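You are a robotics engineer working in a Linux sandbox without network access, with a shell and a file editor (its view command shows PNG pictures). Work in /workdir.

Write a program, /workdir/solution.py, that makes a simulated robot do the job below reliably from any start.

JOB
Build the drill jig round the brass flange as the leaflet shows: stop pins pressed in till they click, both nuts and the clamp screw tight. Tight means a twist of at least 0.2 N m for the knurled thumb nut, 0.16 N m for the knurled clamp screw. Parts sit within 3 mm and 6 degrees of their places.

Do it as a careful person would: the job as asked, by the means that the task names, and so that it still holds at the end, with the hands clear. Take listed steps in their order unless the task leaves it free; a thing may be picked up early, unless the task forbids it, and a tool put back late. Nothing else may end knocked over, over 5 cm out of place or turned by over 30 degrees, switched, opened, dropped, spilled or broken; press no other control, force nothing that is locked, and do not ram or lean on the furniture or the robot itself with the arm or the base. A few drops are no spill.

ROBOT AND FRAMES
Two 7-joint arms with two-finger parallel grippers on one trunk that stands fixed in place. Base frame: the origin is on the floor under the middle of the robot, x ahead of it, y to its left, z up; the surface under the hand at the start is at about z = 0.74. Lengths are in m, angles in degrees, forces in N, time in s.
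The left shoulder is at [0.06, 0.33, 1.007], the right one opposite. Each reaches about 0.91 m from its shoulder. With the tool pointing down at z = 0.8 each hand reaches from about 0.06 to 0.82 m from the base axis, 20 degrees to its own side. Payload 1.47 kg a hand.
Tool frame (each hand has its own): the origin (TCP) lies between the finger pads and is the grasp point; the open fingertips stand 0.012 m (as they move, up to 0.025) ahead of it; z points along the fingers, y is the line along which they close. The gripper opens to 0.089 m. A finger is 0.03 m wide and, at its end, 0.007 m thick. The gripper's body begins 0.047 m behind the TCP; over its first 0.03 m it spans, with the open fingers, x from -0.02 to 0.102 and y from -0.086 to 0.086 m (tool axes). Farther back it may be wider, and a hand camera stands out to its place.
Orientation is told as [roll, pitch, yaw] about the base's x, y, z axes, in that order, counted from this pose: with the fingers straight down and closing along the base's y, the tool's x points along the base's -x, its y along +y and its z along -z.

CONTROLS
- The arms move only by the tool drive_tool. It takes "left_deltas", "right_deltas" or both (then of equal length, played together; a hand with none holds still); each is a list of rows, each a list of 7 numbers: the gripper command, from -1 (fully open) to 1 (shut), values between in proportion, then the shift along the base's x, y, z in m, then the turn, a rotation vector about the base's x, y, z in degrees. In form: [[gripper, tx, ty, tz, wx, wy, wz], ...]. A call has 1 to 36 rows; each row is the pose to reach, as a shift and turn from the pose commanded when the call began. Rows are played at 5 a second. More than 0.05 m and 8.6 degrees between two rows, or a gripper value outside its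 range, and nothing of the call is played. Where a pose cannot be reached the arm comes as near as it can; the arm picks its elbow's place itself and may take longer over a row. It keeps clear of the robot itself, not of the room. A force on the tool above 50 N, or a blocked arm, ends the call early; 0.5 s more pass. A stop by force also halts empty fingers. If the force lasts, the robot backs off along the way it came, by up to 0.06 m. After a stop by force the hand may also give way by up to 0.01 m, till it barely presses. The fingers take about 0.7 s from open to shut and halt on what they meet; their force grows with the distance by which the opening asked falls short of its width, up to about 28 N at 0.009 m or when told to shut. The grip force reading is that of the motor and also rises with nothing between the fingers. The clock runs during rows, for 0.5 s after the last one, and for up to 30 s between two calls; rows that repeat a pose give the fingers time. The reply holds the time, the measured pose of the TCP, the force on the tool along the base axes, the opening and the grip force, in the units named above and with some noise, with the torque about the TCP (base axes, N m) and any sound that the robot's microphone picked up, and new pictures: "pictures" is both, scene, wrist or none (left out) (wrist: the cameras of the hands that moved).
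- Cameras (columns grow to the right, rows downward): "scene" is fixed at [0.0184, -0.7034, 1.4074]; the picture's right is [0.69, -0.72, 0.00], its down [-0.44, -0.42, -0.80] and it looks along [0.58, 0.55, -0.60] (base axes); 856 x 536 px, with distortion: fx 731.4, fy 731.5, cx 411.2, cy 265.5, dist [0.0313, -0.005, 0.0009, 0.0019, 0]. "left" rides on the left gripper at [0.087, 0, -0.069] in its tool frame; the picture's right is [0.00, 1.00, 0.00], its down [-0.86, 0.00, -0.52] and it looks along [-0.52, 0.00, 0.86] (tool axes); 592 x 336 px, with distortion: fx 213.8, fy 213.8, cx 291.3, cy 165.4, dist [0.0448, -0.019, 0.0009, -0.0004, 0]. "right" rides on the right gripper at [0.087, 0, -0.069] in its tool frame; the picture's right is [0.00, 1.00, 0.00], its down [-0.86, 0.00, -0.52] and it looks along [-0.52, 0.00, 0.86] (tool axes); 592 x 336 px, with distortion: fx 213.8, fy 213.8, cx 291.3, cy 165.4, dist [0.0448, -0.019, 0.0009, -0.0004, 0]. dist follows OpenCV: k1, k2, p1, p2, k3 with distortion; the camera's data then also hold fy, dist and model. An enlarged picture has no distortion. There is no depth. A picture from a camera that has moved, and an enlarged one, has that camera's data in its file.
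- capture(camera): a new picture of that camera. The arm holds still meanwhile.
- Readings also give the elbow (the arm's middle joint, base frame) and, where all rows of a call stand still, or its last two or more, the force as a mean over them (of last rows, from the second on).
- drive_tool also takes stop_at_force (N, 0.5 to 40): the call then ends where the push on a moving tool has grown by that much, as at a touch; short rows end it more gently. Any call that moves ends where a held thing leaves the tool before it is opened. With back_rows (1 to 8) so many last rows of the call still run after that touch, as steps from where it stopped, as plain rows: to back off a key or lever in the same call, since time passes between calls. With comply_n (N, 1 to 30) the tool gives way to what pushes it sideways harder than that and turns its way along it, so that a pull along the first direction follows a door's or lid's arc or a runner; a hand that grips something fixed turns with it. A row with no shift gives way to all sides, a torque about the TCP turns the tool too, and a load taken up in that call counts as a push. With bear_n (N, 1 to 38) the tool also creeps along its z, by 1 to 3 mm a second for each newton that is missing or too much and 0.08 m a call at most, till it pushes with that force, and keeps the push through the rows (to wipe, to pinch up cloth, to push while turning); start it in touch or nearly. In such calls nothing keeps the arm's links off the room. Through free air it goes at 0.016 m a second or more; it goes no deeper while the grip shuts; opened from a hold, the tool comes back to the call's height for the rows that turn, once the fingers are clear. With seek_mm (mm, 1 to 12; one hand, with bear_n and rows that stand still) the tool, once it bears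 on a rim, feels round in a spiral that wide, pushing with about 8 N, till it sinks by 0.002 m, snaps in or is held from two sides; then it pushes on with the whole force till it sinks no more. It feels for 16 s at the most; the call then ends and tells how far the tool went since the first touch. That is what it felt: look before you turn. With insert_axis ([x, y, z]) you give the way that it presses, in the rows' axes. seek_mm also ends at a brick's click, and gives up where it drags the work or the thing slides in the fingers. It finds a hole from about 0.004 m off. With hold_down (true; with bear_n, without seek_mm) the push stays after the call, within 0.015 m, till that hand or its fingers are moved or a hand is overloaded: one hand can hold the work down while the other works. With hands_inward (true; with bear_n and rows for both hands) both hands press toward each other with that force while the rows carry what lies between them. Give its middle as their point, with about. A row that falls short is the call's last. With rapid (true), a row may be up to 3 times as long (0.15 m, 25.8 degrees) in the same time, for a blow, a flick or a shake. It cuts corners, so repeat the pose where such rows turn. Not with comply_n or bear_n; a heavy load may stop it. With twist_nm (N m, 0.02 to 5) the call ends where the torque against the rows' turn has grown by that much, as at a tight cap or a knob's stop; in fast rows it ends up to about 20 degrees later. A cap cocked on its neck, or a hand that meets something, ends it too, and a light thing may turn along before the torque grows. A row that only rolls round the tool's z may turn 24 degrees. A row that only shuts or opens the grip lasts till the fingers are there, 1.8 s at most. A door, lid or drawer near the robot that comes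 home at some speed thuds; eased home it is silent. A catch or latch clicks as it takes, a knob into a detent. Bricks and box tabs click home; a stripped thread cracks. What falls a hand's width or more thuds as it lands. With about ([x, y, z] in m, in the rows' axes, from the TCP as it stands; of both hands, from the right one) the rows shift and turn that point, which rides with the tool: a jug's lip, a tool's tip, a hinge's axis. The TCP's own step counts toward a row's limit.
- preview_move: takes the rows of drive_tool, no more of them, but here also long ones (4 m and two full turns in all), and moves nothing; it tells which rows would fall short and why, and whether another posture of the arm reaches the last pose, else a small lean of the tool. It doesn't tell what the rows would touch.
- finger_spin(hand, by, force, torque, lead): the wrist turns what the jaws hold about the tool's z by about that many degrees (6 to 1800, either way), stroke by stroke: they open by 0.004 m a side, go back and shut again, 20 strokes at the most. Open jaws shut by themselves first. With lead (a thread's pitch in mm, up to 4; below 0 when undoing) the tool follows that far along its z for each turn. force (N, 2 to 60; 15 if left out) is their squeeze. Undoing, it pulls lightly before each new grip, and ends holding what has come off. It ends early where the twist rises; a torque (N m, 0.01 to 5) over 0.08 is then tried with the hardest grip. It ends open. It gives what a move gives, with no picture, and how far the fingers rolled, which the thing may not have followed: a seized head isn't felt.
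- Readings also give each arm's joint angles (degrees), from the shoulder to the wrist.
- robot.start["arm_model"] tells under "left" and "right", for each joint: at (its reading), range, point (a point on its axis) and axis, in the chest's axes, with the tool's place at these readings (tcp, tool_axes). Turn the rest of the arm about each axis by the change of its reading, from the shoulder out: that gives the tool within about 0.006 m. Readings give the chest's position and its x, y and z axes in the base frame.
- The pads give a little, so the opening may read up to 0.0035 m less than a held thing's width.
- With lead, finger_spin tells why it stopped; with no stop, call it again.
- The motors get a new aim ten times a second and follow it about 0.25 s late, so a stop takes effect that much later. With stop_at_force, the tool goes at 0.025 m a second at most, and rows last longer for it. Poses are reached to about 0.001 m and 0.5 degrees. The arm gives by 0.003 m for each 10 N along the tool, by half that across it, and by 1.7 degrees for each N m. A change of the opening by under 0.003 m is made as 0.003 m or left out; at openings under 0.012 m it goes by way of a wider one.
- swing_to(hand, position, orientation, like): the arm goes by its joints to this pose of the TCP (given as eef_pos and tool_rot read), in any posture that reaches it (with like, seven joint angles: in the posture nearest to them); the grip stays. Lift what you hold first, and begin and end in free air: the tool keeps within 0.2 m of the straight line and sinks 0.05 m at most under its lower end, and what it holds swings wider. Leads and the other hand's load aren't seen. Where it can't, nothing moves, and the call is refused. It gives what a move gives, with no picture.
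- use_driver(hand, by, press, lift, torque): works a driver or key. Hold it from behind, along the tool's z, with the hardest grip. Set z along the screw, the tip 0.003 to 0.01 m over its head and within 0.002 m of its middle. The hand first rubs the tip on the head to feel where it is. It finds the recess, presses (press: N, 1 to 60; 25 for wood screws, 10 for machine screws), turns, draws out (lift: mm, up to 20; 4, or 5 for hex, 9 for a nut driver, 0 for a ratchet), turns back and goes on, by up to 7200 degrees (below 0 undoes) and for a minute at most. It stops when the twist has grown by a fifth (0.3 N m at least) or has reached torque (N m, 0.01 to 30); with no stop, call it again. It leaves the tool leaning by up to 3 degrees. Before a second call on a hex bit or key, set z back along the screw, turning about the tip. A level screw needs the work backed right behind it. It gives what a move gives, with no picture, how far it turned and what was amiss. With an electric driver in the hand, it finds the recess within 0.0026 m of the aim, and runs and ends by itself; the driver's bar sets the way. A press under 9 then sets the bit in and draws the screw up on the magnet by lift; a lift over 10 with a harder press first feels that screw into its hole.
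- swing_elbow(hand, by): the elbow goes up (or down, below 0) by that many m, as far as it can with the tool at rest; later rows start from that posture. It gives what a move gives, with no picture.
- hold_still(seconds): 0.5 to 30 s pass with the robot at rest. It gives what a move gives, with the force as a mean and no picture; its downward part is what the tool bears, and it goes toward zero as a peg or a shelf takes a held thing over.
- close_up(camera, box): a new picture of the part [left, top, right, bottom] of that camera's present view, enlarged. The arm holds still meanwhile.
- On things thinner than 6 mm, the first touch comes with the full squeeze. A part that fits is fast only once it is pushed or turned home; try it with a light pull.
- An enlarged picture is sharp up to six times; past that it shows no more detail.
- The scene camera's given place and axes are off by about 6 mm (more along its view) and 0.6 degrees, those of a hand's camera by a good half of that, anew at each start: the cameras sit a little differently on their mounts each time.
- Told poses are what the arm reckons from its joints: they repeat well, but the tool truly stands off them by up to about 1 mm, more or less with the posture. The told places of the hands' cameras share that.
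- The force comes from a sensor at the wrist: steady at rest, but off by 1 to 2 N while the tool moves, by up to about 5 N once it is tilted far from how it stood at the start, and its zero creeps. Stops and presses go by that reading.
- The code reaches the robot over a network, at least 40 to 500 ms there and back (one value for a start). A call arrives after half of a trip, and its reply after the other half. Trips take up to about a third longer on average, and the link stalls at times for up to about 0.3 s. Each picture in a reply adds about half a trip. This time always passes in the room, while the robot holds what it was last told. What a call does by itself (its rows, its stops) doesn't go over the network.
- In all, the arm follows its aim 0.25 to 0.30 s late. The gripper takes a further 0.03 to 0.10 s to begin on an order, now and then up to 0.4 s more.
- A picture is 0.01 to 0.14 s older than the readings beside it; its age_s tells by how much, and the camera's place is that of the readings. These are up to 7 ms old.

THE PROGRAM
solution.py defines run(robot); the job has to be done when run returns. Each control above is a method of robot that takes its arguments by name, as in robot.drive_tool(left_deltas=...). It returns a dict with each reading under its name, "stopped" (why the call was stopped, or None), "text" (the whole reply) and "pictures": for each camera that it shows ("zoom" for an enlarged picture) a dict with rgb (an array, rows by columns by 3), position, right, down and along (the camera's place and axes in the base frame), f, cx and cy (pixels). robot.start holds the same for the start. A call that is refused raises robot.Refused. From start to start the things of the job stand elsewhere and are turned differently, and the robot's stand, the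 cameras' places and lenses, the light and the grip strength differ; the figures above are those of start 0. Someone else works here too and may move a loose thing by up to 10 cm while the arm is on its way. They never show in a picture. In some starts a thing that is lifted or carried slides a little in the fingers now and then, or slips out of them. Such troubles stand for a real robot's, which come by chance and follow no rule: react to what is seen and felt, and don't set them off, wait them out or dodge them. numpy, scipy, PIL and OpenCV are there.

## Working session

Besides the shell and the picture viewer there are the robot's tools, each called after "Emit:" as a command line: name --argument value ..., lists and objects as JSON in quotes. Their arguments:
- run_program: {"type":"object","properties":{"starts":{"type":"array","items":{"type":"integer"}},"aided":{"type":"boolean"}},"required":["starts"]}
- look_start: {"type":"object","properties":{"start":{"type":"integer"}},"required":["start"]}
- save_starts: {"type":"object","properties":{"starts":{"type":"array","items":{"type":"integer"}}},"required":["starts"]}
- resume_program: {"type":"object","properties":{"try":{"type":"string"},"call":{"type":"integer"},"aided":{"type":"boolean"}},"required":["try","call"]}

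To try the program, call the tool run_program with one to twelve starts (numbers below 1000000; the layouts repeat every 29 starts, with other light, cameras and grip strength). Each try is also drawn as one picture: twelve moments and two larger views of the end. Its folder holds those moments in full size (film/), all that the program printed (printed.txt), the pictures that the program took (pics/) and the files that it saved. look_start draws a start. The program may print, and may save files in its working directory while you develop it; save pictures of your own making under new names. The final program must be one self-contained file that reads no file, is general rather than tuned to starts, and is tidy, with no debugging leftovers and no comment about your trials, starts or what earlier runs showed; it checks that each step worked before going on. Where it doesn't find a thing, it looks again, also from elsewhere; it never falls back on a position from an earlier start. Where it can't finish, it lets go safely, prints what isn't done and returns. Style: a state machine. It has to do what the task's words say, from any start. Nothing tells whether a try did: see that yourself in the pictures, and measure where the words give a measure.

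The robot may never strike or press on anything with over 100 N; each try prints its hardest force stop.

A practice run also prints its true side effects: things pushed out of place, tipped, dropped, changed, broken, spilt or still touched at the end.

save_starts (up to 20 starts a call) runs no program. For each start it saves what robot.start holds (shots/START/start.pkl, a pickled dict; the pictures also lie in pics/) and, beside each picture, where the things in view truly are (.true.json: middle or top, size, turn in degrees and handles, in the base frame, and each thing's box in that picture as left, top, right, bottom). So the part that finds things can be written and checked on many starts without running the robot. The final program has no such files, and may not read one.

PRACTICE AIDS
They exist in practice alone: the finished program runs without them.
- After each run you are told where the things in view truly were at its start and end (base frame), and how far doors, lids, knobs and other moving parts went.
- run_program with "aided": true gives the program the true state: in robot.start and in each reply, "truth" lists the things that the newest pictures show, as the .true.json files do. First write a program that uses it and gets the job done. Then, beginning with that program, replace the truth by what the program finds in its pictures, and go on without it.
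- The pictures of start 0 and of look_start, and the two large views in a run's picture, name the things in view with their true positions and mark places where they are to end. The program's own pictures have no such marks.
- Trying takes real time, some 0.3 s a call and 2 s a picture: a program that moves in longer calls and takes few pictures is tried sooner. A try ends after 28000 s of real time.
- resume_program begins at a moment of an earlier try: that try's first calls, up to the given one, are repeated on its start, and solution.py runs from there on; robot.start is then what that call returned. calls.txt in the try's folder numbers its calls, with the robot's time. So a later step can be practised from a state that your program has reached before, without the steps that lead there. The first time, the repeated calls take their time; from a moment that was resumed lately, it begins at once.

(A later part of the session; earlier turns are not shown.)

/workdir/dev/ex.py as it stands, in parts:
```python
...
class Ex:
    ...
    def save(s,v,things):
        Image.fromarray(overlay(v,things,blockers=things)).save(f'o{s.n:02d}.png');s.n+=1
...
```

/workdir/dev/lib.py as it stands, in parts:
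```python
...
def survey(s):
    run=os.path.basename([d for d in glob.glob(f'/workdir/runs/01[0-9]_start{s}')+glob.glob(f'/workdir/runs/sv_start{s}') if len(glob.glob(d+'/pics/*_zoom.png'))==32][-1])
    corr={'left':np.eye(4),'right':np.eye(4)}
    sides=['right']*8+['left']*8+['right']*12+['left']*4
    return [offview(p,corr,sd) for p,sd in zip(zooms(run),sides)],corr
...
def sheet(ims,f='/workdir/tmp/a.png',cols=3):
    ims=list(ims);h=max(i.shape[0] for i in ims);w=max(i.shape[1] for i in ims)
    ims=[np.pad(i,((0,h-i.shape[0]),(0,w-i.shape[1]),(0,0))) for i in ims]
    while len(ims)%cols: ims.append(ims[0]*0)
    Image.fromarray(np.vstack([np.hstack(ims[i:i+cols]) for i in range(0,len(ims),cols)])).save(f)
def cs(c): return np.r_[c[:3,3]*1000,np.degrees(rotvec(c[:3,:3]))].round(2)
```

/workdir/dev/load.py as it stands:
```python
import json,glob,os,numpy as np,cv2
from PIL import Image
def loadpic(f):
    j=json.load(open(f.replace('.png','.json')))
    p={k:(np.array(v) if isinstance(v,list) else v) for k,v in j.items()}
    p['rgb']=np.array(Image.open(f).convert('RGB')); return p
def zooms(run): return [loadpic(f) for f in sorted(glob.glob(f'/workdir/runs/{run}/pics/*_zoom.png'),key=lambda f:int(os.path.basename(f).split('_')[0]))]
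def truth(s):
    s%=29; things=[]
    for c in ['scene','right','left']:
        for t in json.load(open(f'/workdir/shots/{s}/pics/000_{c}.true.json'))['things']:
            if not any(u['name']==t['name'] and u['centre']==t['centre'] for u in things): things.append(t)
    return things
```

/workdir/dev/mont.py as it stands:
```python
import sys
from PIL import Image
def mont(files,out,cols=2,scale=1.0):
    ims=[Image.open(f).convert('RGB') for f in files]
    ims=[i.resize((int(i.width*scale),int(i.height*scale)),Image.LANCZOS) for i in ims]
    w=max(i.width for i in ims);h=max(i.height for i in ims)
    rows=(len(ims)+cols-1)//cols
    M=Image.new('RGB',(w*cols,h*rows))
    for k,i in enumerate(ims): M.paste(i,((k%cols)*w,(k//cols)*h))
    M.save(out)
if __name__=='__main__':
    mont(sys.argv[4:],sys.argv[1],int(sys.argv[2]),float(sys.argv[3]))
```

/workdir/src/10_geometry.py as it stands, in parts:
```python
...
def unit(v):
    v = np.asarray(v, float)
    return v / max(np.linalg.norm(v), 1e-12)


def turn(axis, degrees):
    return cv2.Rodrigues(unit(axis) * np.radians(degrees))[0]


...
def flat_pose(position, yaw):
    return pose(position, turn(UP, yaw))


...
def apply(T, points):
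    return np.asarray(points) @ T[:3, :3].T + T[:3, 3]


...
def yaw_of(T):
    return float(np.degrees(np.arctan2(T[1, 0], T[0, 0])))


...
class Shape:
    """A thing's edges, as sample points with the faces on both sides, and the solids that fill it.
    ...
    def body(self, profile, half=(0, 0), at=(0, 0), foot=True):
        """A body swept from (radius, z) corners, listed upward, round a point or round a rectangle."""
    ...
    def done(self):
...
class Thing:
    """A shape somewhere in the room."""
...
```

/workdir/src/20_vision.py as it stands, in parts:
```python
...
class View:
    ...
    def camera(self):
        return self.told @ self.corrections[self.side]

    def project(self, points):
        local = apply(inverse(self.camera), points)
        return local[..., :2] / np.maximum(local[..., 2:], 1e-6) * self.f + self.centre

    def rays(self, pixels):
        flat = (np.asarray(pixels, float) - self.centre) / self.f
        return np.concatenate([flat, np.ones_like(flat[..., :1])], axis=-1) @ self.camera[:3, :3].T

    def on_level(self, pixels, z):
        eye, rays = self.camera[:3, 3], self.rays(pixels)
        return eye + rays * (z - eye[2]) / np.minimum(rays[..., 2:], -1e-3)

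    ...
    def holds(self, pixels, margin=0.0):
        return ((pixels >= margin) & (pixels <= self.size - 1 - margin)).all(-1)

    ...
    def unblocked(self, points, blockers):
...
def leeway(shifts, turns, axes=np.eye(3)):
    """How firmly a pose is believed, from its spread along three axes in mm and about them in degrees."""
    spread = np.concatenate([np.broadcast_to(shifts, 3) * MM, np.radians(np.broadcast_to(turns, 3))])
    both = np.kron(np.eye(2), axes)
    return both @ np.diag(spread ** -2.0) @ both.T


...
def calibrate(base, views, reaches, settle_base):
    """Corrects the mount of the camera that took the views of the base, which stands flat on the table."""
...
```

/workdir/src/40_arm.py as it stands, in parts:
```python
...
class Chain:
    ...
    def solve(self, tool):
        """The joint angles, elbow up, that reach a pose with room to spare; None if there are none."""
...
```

```bash
cd /workdir; cat >> dev/lib.py <<'E'
def calibrated(s):
    import pickle
    V,corr=survey(s);f=f'/workdir/tmp/cal/{s}.pkl'
    if not os.path.exists(f):
        b=[t for t in truth(s) if t['name']=='jig base'][0];R=[6,5,4,3,2,1.5,1,0.7]
        base=calibrate(Thing('base',flat_pose([*b['centre'][:2],0.74],b['yaw'])),V[24:28],R,True);l=calibrate(base,V[28:30],R,False)
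        os.makedirs('/workdir/tmp/cal',exist_ok=True);pickle.dump((base.T,dict(corr),base.score,l.score),open(f,'wb'))
    T,c,*sc=pickle.load(open(f,'rb'));corr.update(c);return V,Thing('base',T,score=sc[0])
def mosaic(V,z=0.75,x=(0.25,0.97),y=(0.33,-0.67),step=0.001):
    X,Y=np.meshgrid(np.arange(*x,step),np.arange(*y,-step));P=np.stack([X,Y,0*X+z],-1)
    out=np.zeros(X.shape+(3,),np.uint8);best=np.zeros(X.shape)+9
    for v in V:
        uv=v.project(P).astype(np.float32);d=np.linalg.norm(P-v.camera[:3,3],axis=2);m=v.holds(uv,1)&(d<best)
        out[m]=cv2.remap(v.rgb,uv,None,1)[m];best[m]=d[m]
    return out
E
cat > dev/t_mos.py <<'E'
from lib import *
for s in range(29):
    V,b=calibrated(s);m=mosaic(V[:24]);cv2.putText(m,str(s),(5,40),0,1.3,(255,255,0),3);Image.fromarray(m).save(f'/workdir/tmp/cal/m{s}.png')
    print(s,round(b.score,2),cs(V[0].corrections['right']),cs(V[0].corrections['left']))
E
cd dev; python t_mos.py; python mont.py ../tmp/a.png 4 0.62 ../tmp/cal/m{1,2,3,4,5,6,7,8}.png
```

```text
0 0.79 [ 1.02  3.43 -7.04  0.28 -0.14 -0.13] [ 1.06  1.43  0.54  0.19 -0.06  0.17]
1 0.77 [-1.08  2.34 -4.23 -0.49 -0.16 -0.05] [-0.47  1.35  2.33  0.27  0.28 -0.24]
2 0.8 [ 0.18  0.54 -0.63 -0.1   0.12  0.08] [ 2.5   1.46  2.69  0.36  0.1  -0.05]
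3 0.76 [-5.03 -0.52 -2.28 -0.41 -0.01  0.21] [-1.61  0.98 -5.72  0.1  -0.05 -0.3 ]
4 0.69 [-1.3  -0.17 -3.5  -0.02 -0.03  0.03] [ 1.17  2.34  6.41  0.13  0.18 -0.29]
5 0.79 [-3.47 -1.5   0.82 -0.13 -0.09  0.09] [ 4.25  4.65 -2.97 -0.05 -0.13  0.36]
6 0.76 [-4.45  2.35  1.3   0.05  0.14  0.28] [ 0.16  3.4  -0.04  0.03 -0.37  0.18]
7 0.71 [ 2.7   1.04  2.41 -0.16  0.32  0.08] [ 2.21 -1.06  4.02 -0.    0.1  -0.21]
8 0.77 [-2.76  2.24 -2.3   0.4  -0.06  0.09] [ 2.78  3.22 -0.36  0.35  0.09 -0.31]
9 0.81 [ 1.96  0.6  -2.03 -0.24  0.03 -0.07] [ 0.7  -0.41  3.83  0.   -0.13  0.1 ]
10 0.8 [-0.73  1.85  1.63 -0.09 -0.28 -0.14] [-3.04 -2.76 -2.74 -0.68  0.82  0.32]
11 0.8 [ 1.09 -0.28 -3.56  0.19  0.26  0.1 ] [-2.67  0.78 -0.64  0.03  0.7  -0.38]
12 0.76 [ 0.06  1.77 -4.36 -0.1   0.07  0.04] [ 2.07 -1.57 -5.21  0.29  0.14 -0.18]
13 0.75 [ 1.31  0.9   1.89  0.11 -0.11 -0.13] [ 3.09  2.32 -2.78  0.06  0.22  0.05]
14 0.8 [ 0.35  0.45 -1.7   0.02  0.06  0.02] [ 0.89  0.87 -2.91  0.38 -0.37  0.17]
15 0.81 [ 0.72  0.59  7.68  0.15 -0.06 -0.06] [ 0.23  1.42 -0.05  0.1  -0.03 -0.25]
16 0.8 [-0.41 -0.24 -4.22  0.16 -0.26 -0.14] [-3.41 -0.66  1.18  0.26 -0.24  0.38]
17 0.8 [ 2.38 -1.72 -2.22  0.11  0.38  0.12] [-0.76  2.81  3.6  -0.08 -0.45  0.6 ]
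18 0.81 [ 1.91  1.38 -5.14  0.38  0.04 -0.07] [-2.24  5.06  0.61  0.36  0.06 -0.01]
19 0.77 [1.53 1.6  0.32 0.09 0.46 0.22] [ 2.07  0.64 -0.35  0.22  0.03 -0.42]
20 0.83 [-3.35 -0.42 -2.32 -0.13 -0.03  0.14] [ 1.65  1.61 -4.85 -0.03  0.14  0.03]
21 0.79 [-0.63  3.94  4.53  0.01 -0.15 -0.06] [-1.64  0.83 -1.59 -0.11 -0.03 -0.19]
22 0.78 [-2.22  3.06 -4.15  0.16 -0.03  0.07] [ 1.55  1.88 -0.73  0.55  0.2   0.13]
23 0.74 [-1.55  1.53  0.56 -0.06 -0.09  0.01] [-1.52  1.74 -3.41  0.11 -0.17  0.06]
24 0.8 [ 0.28 -0.6  -1.63  0.16  0.2   0.11] [ 1.91 -1.6   3.76  0.1   0.13  0.05]
25 0.81 [-2.35 -2.55 -2.59 -0.11 -0.23 -0.04] [ 2.17 -1.2  -4.25 -0.07 -0.06 -0.15]
26 0.82 [ 0.08  2.92 -7.47  0.2   0.16  0.09] [ 4.03 -1.19 -0.7   0.41  0.18 -0.03]
27 0.81 [-0.95 -2.82 -3.54  0.17  0.09  0.1 ] [ 1.12 -2.06 -1.48 -0.32  0.45 -0.09]
28 0.82 [-0.32  0.3   1.72  0.19  0.11  0.08] [-1.54 -0.19 -1.67 -0.42  0.01 -0.22]
```

View /workdir/tmp/a.png

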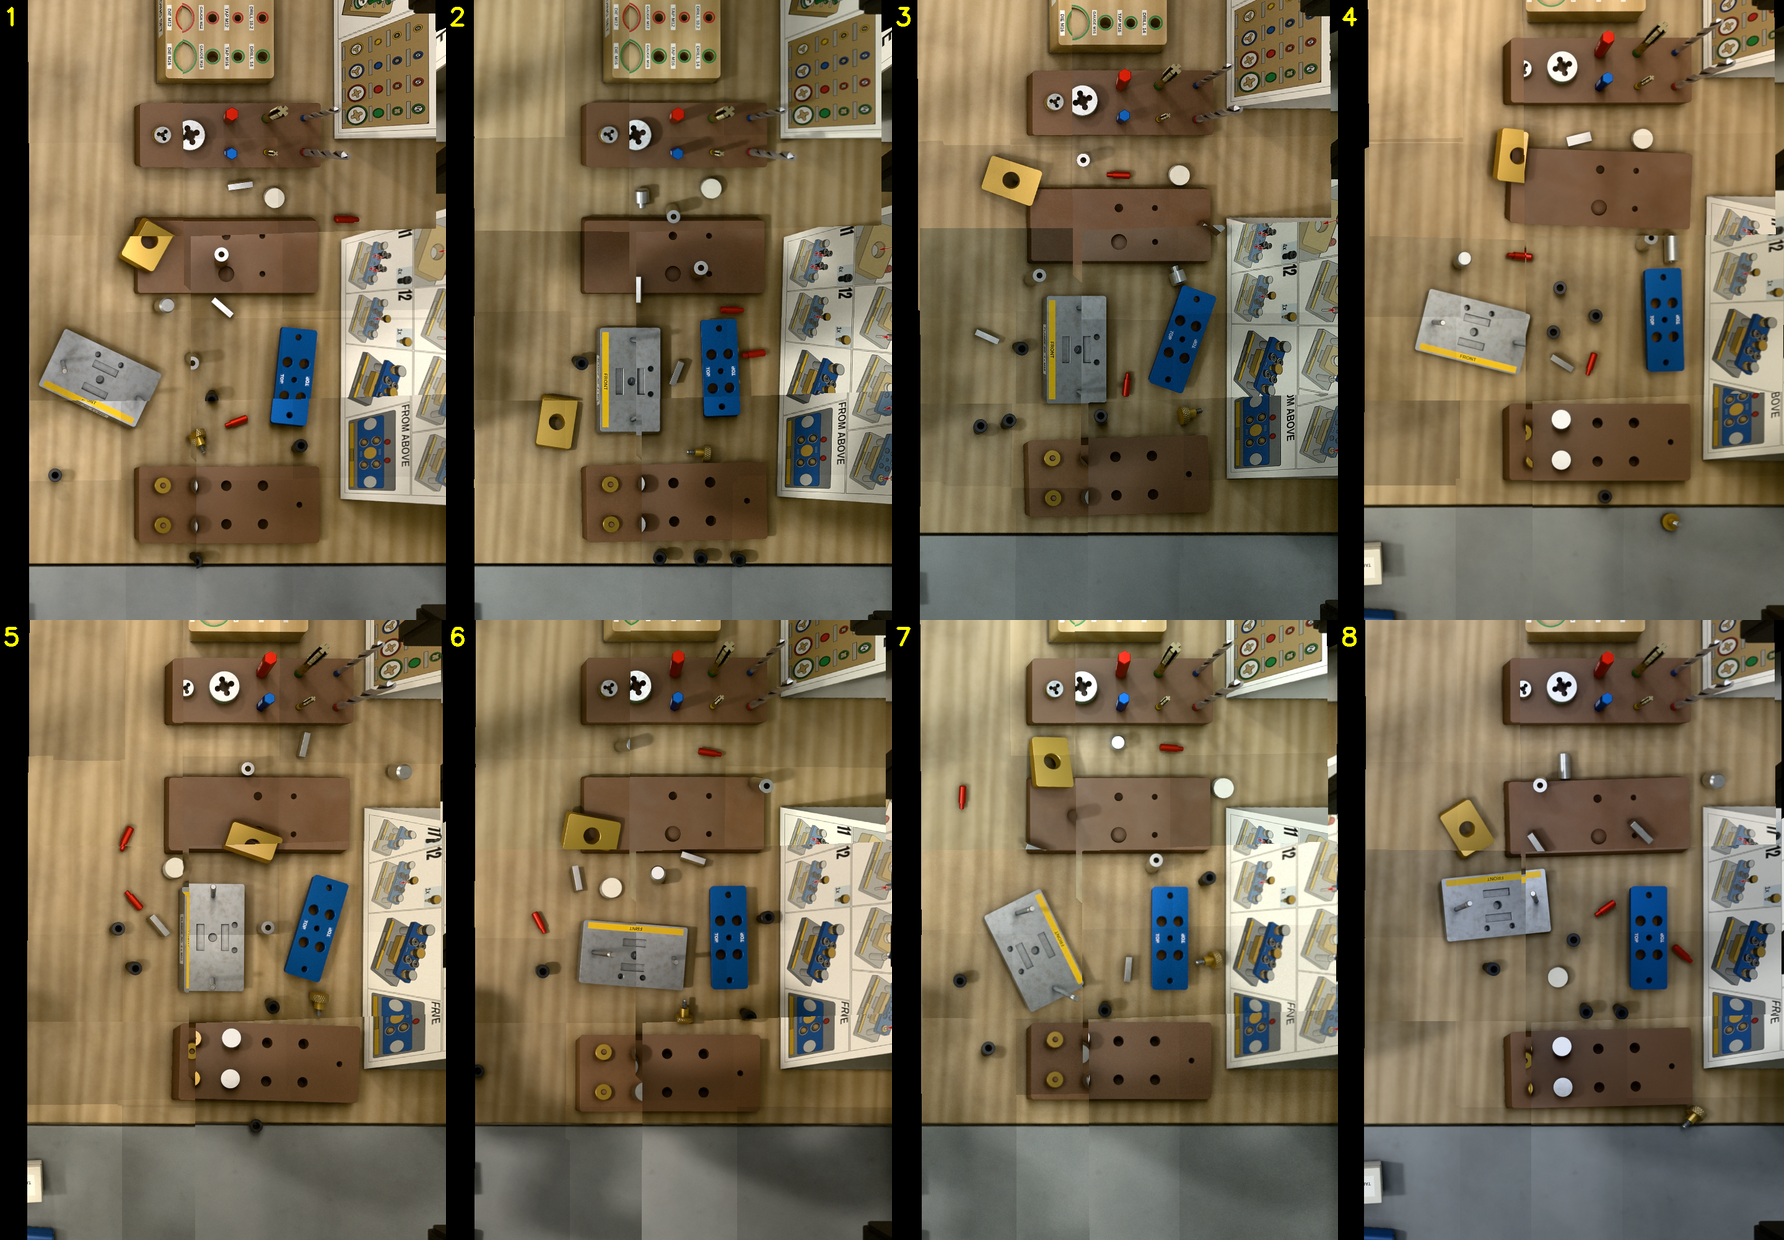

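```bash
cd /workdir/dev; python mont.py ../tmp/a.png 5 0.52 ../tmp/cal/m{9,10,11,12,13,14,15,16,17,18}.png;  python mont.py ../tmp/b.png 5 0.52 ../tmp/cal/m{19,20,21,22,23,24,25,26,27,28}.png
```

```text
(no output)
```

View /workdir/tmp/a.png

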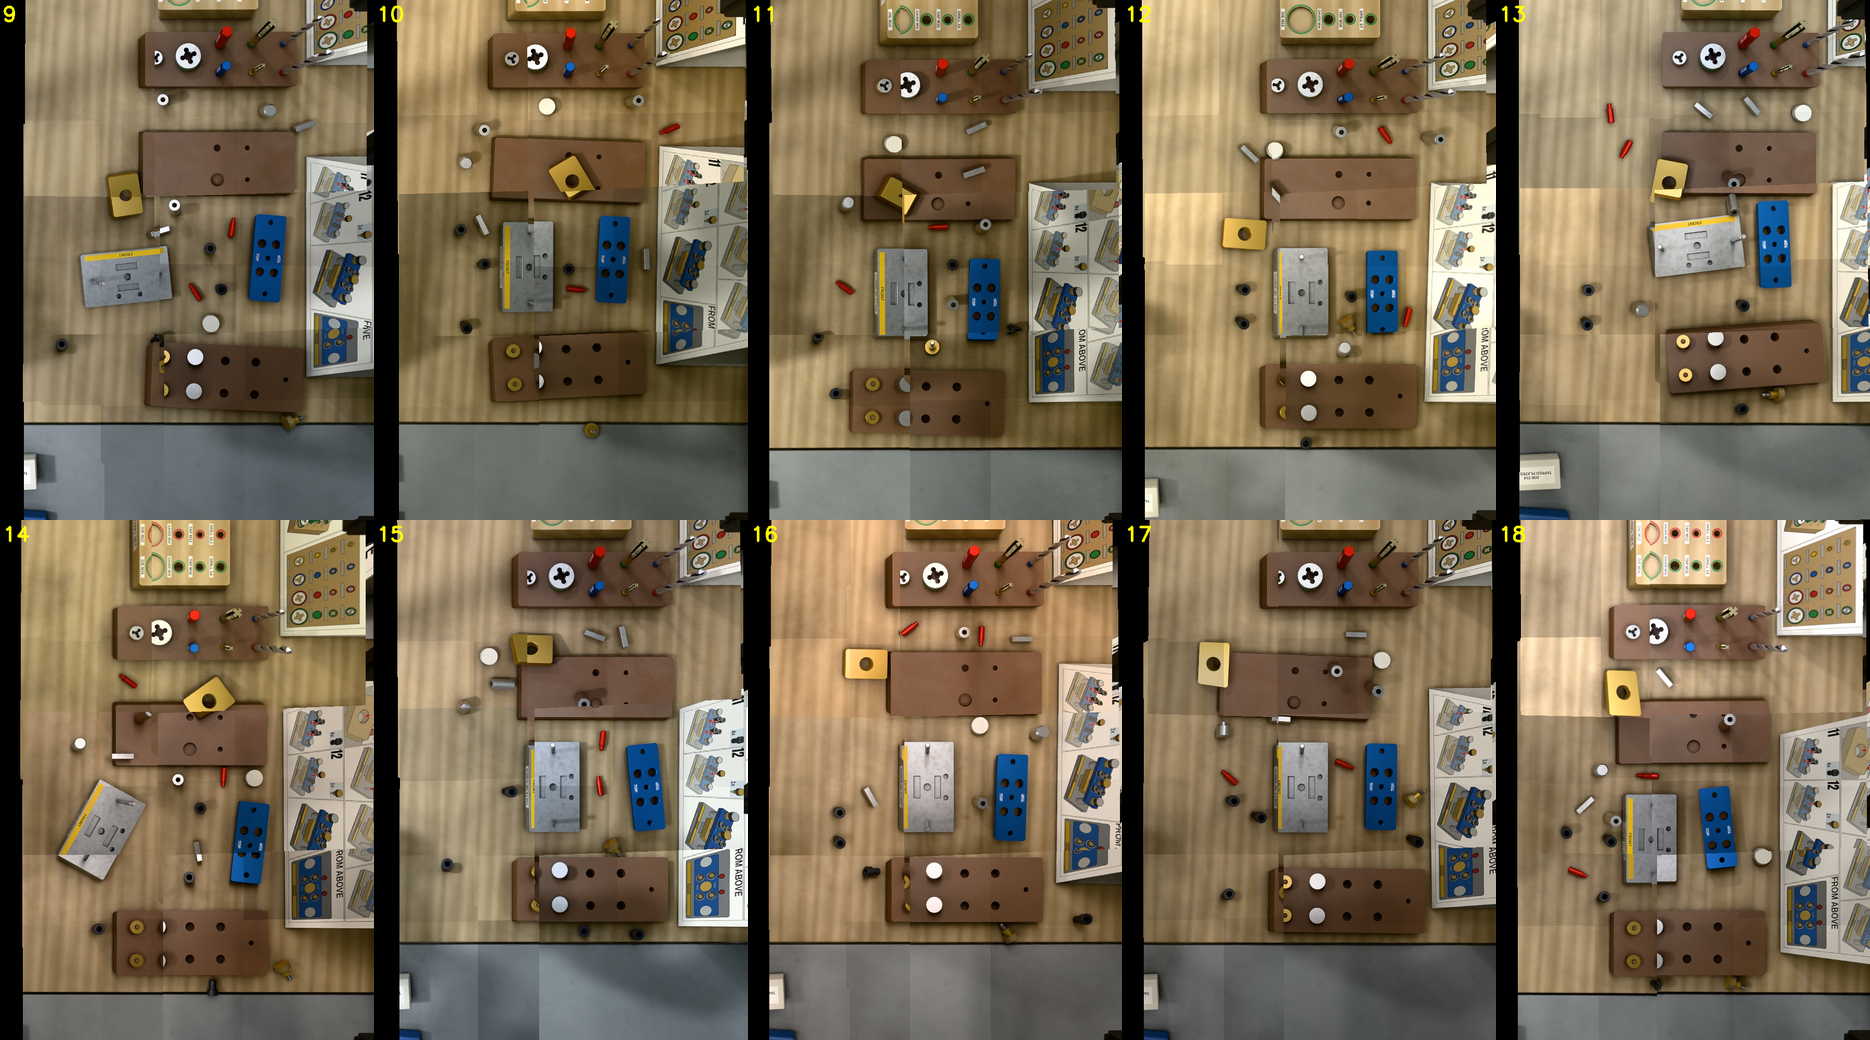

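View /workdir/tmp/b.png

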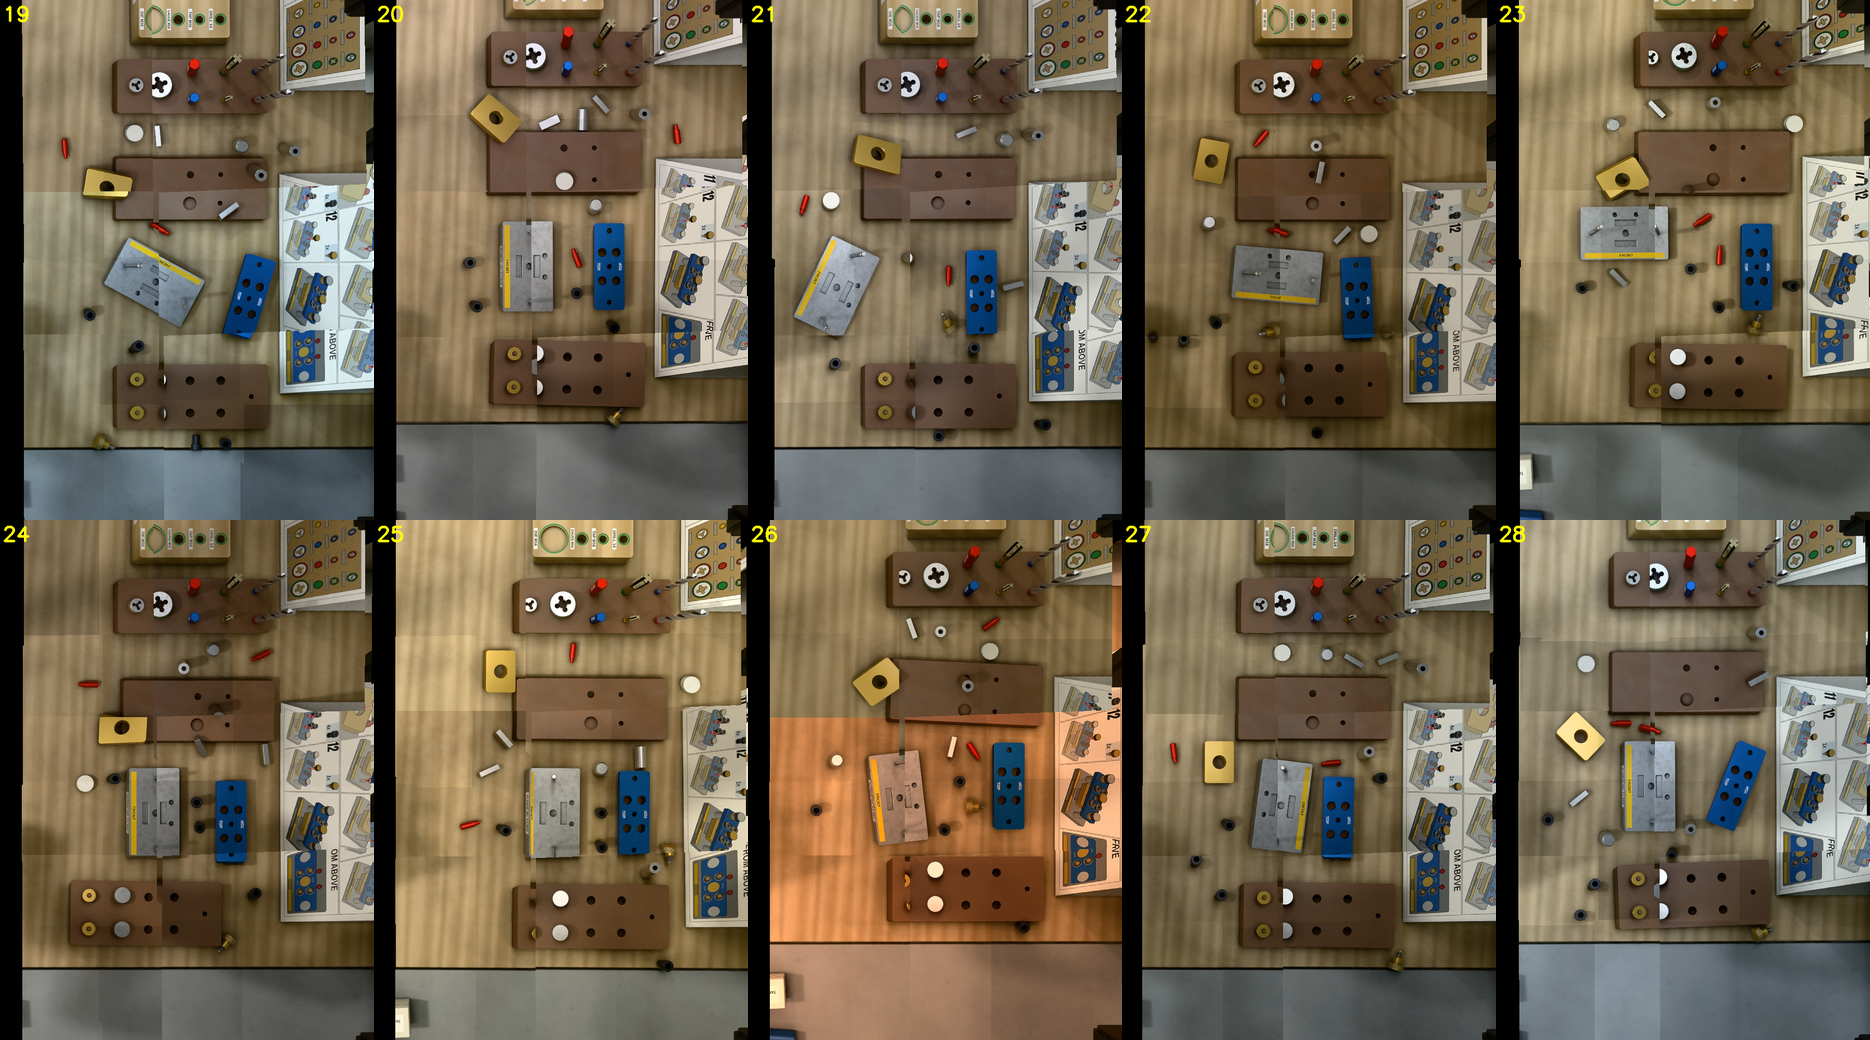

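```bash
cd /workdir
cat > dev/t_col.py <<'E'
from lib import *
K={'rest bar':('bar',.008),'spacer pillar':('pillar',.02),'thick washer':('washer',.002),'centre spigot':('spigot',.015),'brass flange':('flange',.008),'clamp pad':('pad',.007),'drill bush':('bush',.014),'bush plate':('plate',.005),'stop pin':('pin',.006)}
OFF={'pillar':(.007,0),'washer':(.008,0),'flange':(.025,0),'bush':(.008,0),'plate':(.048,0.012)}
import collections
D=collections.defaultdict(list)
def lc(c): c=np.log(np.asarray(c,float)+4);return np.stack([c[...,0]-c[...,1],c[...,2]-c[...,1],c[...,1]],-1)
for s in range(29):
    V,b=calibrated(s);ref={}
    for side in('left','right'):
        px=np.vstack([lc(v.rgb[::6,::6]).reshape(-1,3) for v in V[:24] if v.side==side])
        m=np.median(px,0)
        for r in(.3,.2,.1,.07,.07): m=np.median(px[np.linalg.norm(px[:,:2]-m[:2],axis=1)<r],0)
        ref[side]=m
    if s%4==2: print(s,ref)
    pts=[('base',apply(b.T,[.045,0,.018])),('stripe',apply(b.T,[.045,-.042,.018]))]
    for t in truth(s):
        if t['name'] in K and (t['tilt']<3 or t['name']=='stop pin'):
            k,h=K[t['name']];p=np.array(t['centre'])+[0,0,h]+turn(UP,t['yaw'])@[*OFF.get(k,(0,0)),0];pts.append((k,p))
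            if k=='washer': pts+=[('nut',p+[.057,0,.007]),('tray',p*[1,1,0]+[.09,0,.758])]
            if k=='plate': pts.append(('leaflet',p+[.15,0,0.03]))
            if k=='bush' : pts.append(('bushside',np.array(t['centre'])-[0,0,.004]))
    for k,p in pts:
        for v in V[:24]:
            u=v.project(p)
            if v.holds(u,3) and v.unblocked(p[None],[])[0]:
                x,y=u.round().astype(int);D[k].append(lc(v.rgb[y-1:y+2,x-1:x+2].mean((0,1)))-ref[v.side])
    for v in V[:24]:
        for p in([.33,-.0,.74],[.3,-.45,.74],[.35,.15,.74]):
            u=v.project(np.array(p))
            if v.holds(u,3):x,y=u.round().astype(int);D['table'].append(lc(v.rgb[y-1:y+2,x-1:x+2].mean((0,1)))-ref[v.side])
        for p in([.5,-.63,.74],[.8,-.63,.74]):
            u=v.project(np.array(p))
            if v.holds(u,3):x,y=u.round().astype(int);D['bench'].append(lc(v.rgb[y-1:y+2,x-1:x+2].mean((0,1)))-ref[v.side])
for k,a in D.items():
    a=np.array(a);print('%-9s'%k,len(a),*[np.percentile(a[:,i],[3,20,50,80,97]).round(2) for i in range(3)])
E
cd dev; python t_col.py
```

```text
2 {'left': array([ 0.124, -0.324,  4.942]), 'right': array([ 0.146, -0.351,  4.804])}
6 {'left': array([ 0.136, -0.341,  4.956]), 'right': array([ 0.184, -0.359,  4.852])}
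10 {'left': array([ 0.169, -0.366,  5.004]), 'right': array([ 0.14 , -0.396,  4.691])}
14 {'left': array([ 0.148, -0.38 ,  4.99 ]), 'right': array([ 0.189, -0.312,  4.828])}
18 {'left': array([ 0.142, -0.226,  5.198]), 'right': array([ 0.154, -0.272,  4.828])}
22 {'left': array([ 0.17 , -0.364,  4.828]), 'right': array([ 0.17 , -0.379,  4.644])}
26 {'left': array([ 0.163, -0.375,  4.82 ]), 'right': array([ 0.434, -0.554,  4.852])}
base      98 [-0.18 -0.17 -0.16 -0.15 -0.03] [0.   0.28 0.29 0.3  0.34] [-0.77 -0.31 -0.05  0.05  0.25]
stripe    87 [-0.05  0.06  0.06  0.07  0.07] [-2.35 -1.99 -1.64 -1.35 -0.37] [-0.    0.2   0.28  0.36  0.41]
bar       183 [-0.17 -0.16 -0.15 -0.14 -0.13] [0.24 0.26 0.27 0.29 0.34] [-0.39 -0.14 -0.    0.3   0.64]
pillar    155 [-0.16 -0.15 -0.15 -0.14 -0.13] [0.23 0.25 0.27 0.29 0.34] [-0.41 -0.15 -0.02  0.28  0.62]
washer    125 [0.05 0.06 0.06 0.07 0.08] [-1.43 -1.24 -0.95 -0.77 -0.48] [-0.55 -0.47 -0.32 -0.14  0.14]
nut       170 [-0.18 -0.17 -0.16 -0.15 -0.14] [0.23 0.25 0.26 0.29 0.32] [-0.47 -0.31 -0.18  0.    0.61]
tray      213 [-0.12  0.13  0.19  0.23  0.26] [-0.47 -0.3  -0.17  0.    0.23] [-1.04 -0.93 -0.78 -0.59 -0.27]
flange    45 [0.03 0.04 0.05 0.06 0.07] [-0.94 -0.76 -0.51 -0.36 -0.19] [-0.35 -0.23  0.05  0.23  0.53]
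pad       77 [-0.15 -0.12 -0.12 -0.11 -0.11] [0.2  0.21 0.22 0.24 0.27] [0.34 0.41 0.5  0.58 0.67]
bush      316 [-0.34 -0.23 -0.16 -0.11 -0.01] [-0.03  0.2   0.33  0.4   0.47] [-1.96 -1.53 -1.27 -0.9  -0.56]
bushside  345 [-0.28 -0.15  0.05  0.15  0.22] [-0.82 -0.61 -0.18  0.31  0.41] [-3.24 -2.12 -1.75 -1.35 -0.78]
plate     82 [-2.51 -2.36 -2.23 -2.03 -1.8 ] [0.85 0.88 0.9  0.93 0.97] [-1.04 -0.87 -0.7  -0.55 -0.33]
leaflet   57 [-0.42 -0.13 -0.12 -0.12 -0.07] [0.07 0.21 0.23 0.25 0.46] [-0.98  0.35  0.45  0.53  0.59]
pin       96 [1.07 1.42 1.57 1.65 1.85] [-1.22 -1.   -0.8  -0.36 -0.12] [-2.11 -1.94 -1.62 -1.23 -0.85]
table     149 [-0.03 -0.01 -0.    0.02  0.04] [-0.21 -0.04  0.    0.02  0.05] [-0.33 -0.17  0.01  0.16  0.28]
bench     58 [-0.2  -0.2  -0.19 -0.18 -0.17] [0.26 0.27 0.28 0.29 0.32] [-0.45 -0.32 -0.25 -0.06  0.1 ]
spigot    68 [-0.16 -0.15 -0.15 -0.14 -0.13] [0.24 0.25 0.27 0.3  0.35] [-0.36 -0.16  0.    0.32  0.62]
```

```bash
cd /workdir
cat > dev/t_fx.py <<'E'
from lib import *
V,b=calibrated(0)
ims=[]
for k in(9,11,12,13,14,15,5,16,18):
    im=V[k].rgb[:335].copy();cv2.putText(im,str(k),(5,25),0,.8,(255,255,0),2);ims.append(im)
sheet(ims)
E
cd dev; python t_fx.py
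```

```text
(no output)
```

View /workdir/tmp/a.png

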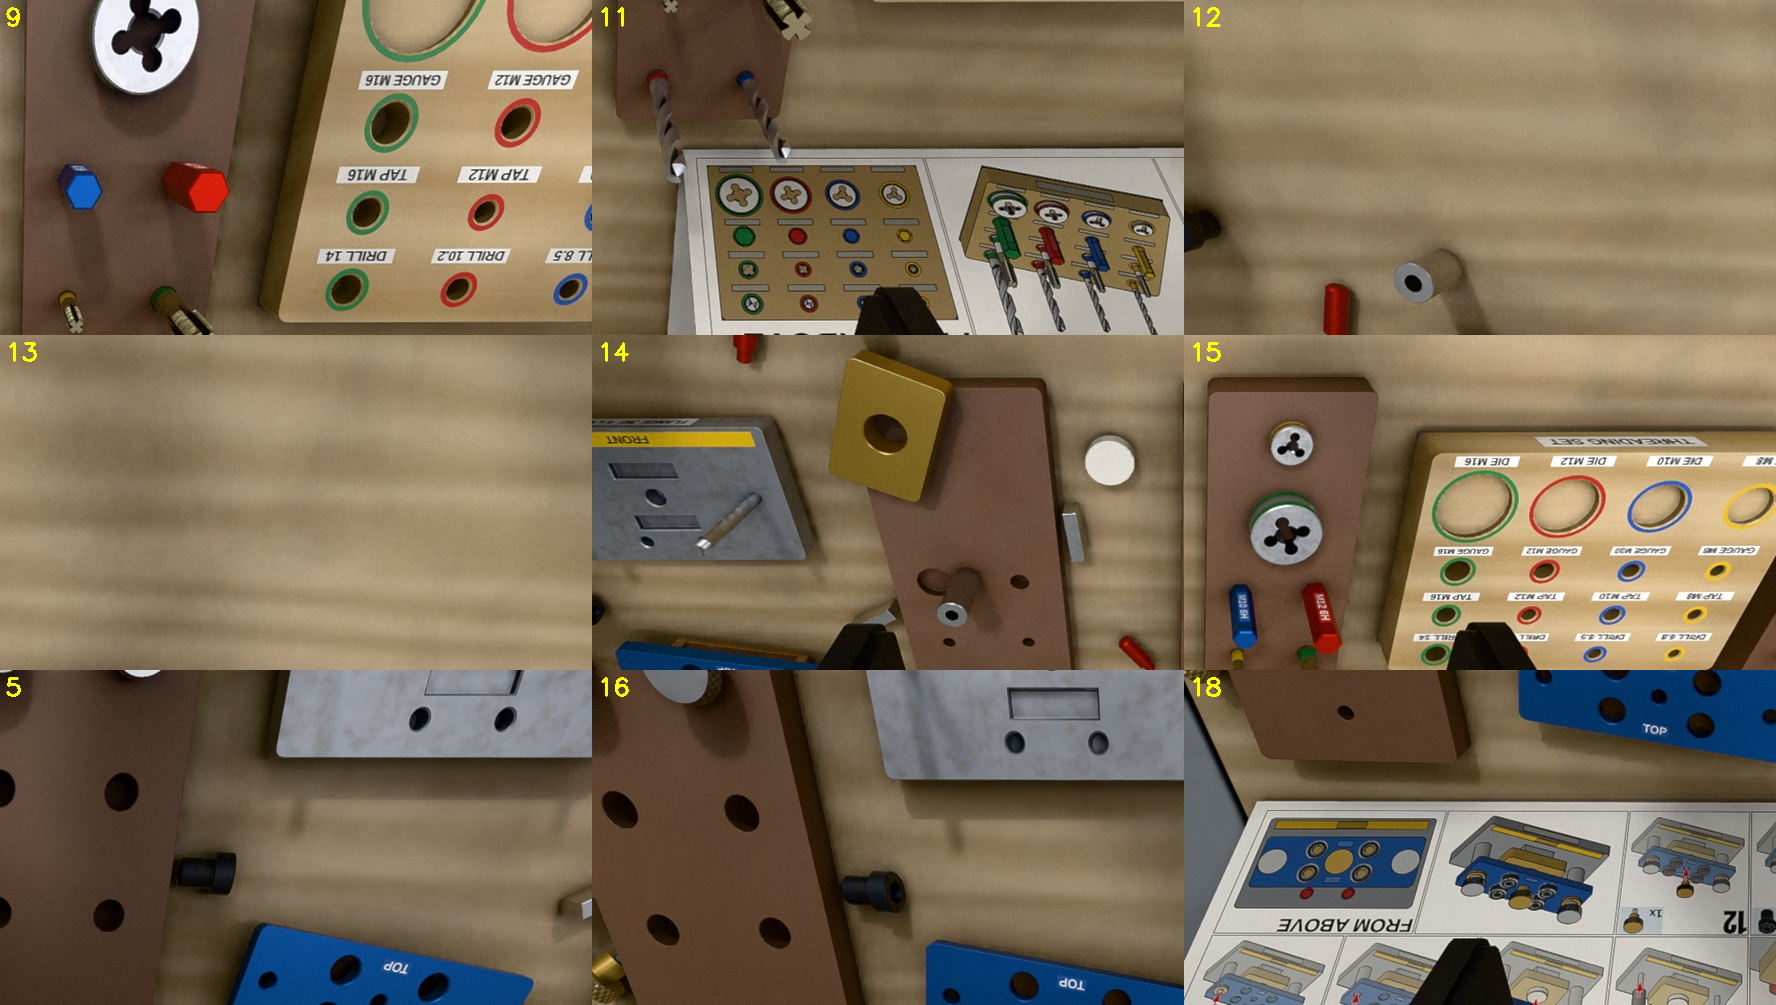

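```bash
cd /workdir; cat > dev/t_fx.py <<'E'
from lib import *
V,b=calibrated(0)
def tri(*obs):
    A=np.zeros((3,3));r=np.zeros(3)
    for k,u in obs:
        d=unit(V[k].rays(u));M=np.eye(3)-np.outer(d,d);A+=M;r+=M@V[k].camera[:3,3]
    return np.linalg.solve(A,r)
print('blue',tri((9,(84,193)),(15,(59,302))),'red',tri((9,(207,192)),(15,(142,306))),'die',tri((9,(143,33)),(15,(102,200))))
def vert(k,foot,tip,z,k2=None):
    p=V[k].on_level(np.array(foot,float),z);H=np.arange(0,.2,.001);e=np.linalg.norm(V[k2 or k].project(p+H[:,None]*UP)-tip,axis=1);return p,z+H[e.argmin()],e.min().round(1)
print('tapfoot',tri((9,(66,297)),(15,(54,322))))
for z in(.76,.765):print(vert(11,(65,77),(86,170),z),vert(11,(153,76),(193,152),z),vert(9,(66,297),(75,325),z),vert(9,(162,295),(205,25),z,11))
for name,c,half,h in(('right',(.609,-.42),(145,60),18),('left',(.615,-.032),(145,60),18),('rack',(.615,.162),(145,50),25)):
  best=[]
  for hx in(143,144,145,146,147):
   for hy in half[1]+np.array([-2,-1,0,1,2]):
    for h in((16,18,20) if name!='rack' else(18,20,22,24,26,28,30)):
      if name!='left' and hx!=145 and hy!=half[1]: continue
      sh=Shape(6).body([(5,0),(5,h)],(hx-5,hy-5)).done()
      t=fit(Thing('x',flat_pose([*c,.74],0),sh),V[:24],(6,4,3,2,1.5),leeway((5,5,.01),(.01,.01,3)));best.append((round(t.score,2),hx,int(hy),h,t.T[:2,3].round(4).tolist(),round(yaw_of(t.T),1)))
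  print(name,sorted(best)[::-1][:4])
res=[]
for x0 in np.arange(.775,.80,.004):
  for th in range(25,70,3):
    S,Y=np.meshgrid(np.arange(.005,.12,.001),np.arange(-.48,-.15,.001));P=np.stack([x0+S*np.cos(np.radians(th)),Y,.74+S*np.sin(np.radians(th))],-1);I=[]
    for vs in((6,7),(18,19)):
        o=np.full(S.shape,np.nan)
        for k in vs:
            uv=V[k].project(P).astype(np.float32);m=V[k].holds(uv,1);o[m]=cv2.remap(V[k].rgb[...,0],uv,None,1)[m]
        I.append(o)
    m=~np.isnan(I[0]+I[1]);res.append((round(np.corrcoef(I[0][m],I[1][m])[0,1],2),round(x0,3),th,m.sum()))
print(sorted(res)[::-1][:4])
print('leaflet corner',V[18].on_level(np.array([73.,131]),.74),V[11].on_level(np.array([92.,149]),.74),'box',V[15].on_level(np.array([237.,97]),.74),V[9].on_level(np.array([259.,306]),.74),tri((9,(391,122)),(15,(274,235))))
E
cd dev; python t_fx.py; python - <<'E'
from lib import *
V,b=calibrated(0);ims=[]
for v in V:
    for p in([.712,-.237,.75],[.52,-.42,.765]):
        u=v.project(np.array(p))
        if v.holds(u,15): 
            x,y=u.astype(int);im=np.pad(v.rgb,((100,100),(150,150),(0,0)))[y:y+200,x:x+300];ims.append(cv2.resize((255*(im/255.)**.6).astype(np.uint8),None,fx=1.4,fy=1.4))
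sheet(ims[:12],cols=4)
E
```

```text
blue [0.618 0.135 0.812] red [0.618 0.187 0.816] die [0.56  0.161 0.782]
tapfoot [0.672 0.135 0.774]
(array([0.735, 0.136, 0.76 ]), np.float64(0.869), np.float64(1.7)) (array([0.734, 0.189, 0.76 ]), np.float64(0.854), np.float64(1.1)) (array([0.676, 0.136, 0.76 ]), np.float64(0.812), np.float64(0.4)) (array([0.675, 0.188, 0.76 ]), np.float64(0.845), np.float64(0.5))
(array([0.733, 0.136, 0.765]), np.float64(0.873), np.float64(1.8)) (array([0.732, 0.188, 0.765]), np.float64(0.857), np.float64(1.0)) (array([0.675, 0.135, 0.765]), np.float64(0.8160000000000001), np.float64(0.4)) (array([0.674, 0.187, 0.765]), np.float64(0.849), np.float64(0.3))
right [(np.float64(0.52), 145, 61, 20, [0.6095, -0.4219], -1.5), (np.float64(0.46), 145, 60, 20, [0.6095, -0.4206], -1.6), (np.float64(0.44), 147, 60, 20, [0.6113, -0.4206], -1.6), (np.float64(0.44), 146, 60, 20, [0.6101, -0.4206], -1.6)]
left [(np.float64(0.62), 145, 60, 18, [0.6148, -0.0331], -0.0), (np.float64(0.59), 144, 60, 18, [0.6152, -0.0331], -0.0), (np.float64(0.58), 147, 60, 18, [0.6133, -0.0331], -0.0), (np.float64(0.58), 146, 60, 18, [0.614, -0.0331], -0.0)]
rack [(np.float64(0.64), 145, 49, 26, [0.615, 0.1615], -0.0), (np.float64(0.63), 145, 50, 26, [0.615, 0.1623], -0.0), (np.float64(0.61), 147, 50, 26, [0.6169, 0.1623], -0.0), (np.float64(0.61), 146, 50, 26, [0.6159, 0.1623], -0.0)]
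[(np.float64(0.77), np.float64(0.783), 58, np.int64(37950)), (np.float64(0.75), np.float64(0.779), 55, np.int64(37950)), (np.float64(0.74), np.float64(0.787), 61, np.int64(37950)), (np.float64(0.73), np.float64(0.791), 64, np.int64(37950))]
leaflet corner [ 0.794 -0.519  0.74 ] [0.795 0.159 0.74 ] box [0.508 0.25  0.74 ] [0.686 0.25  0.74 ] [0.593 0.28  0.775]
```

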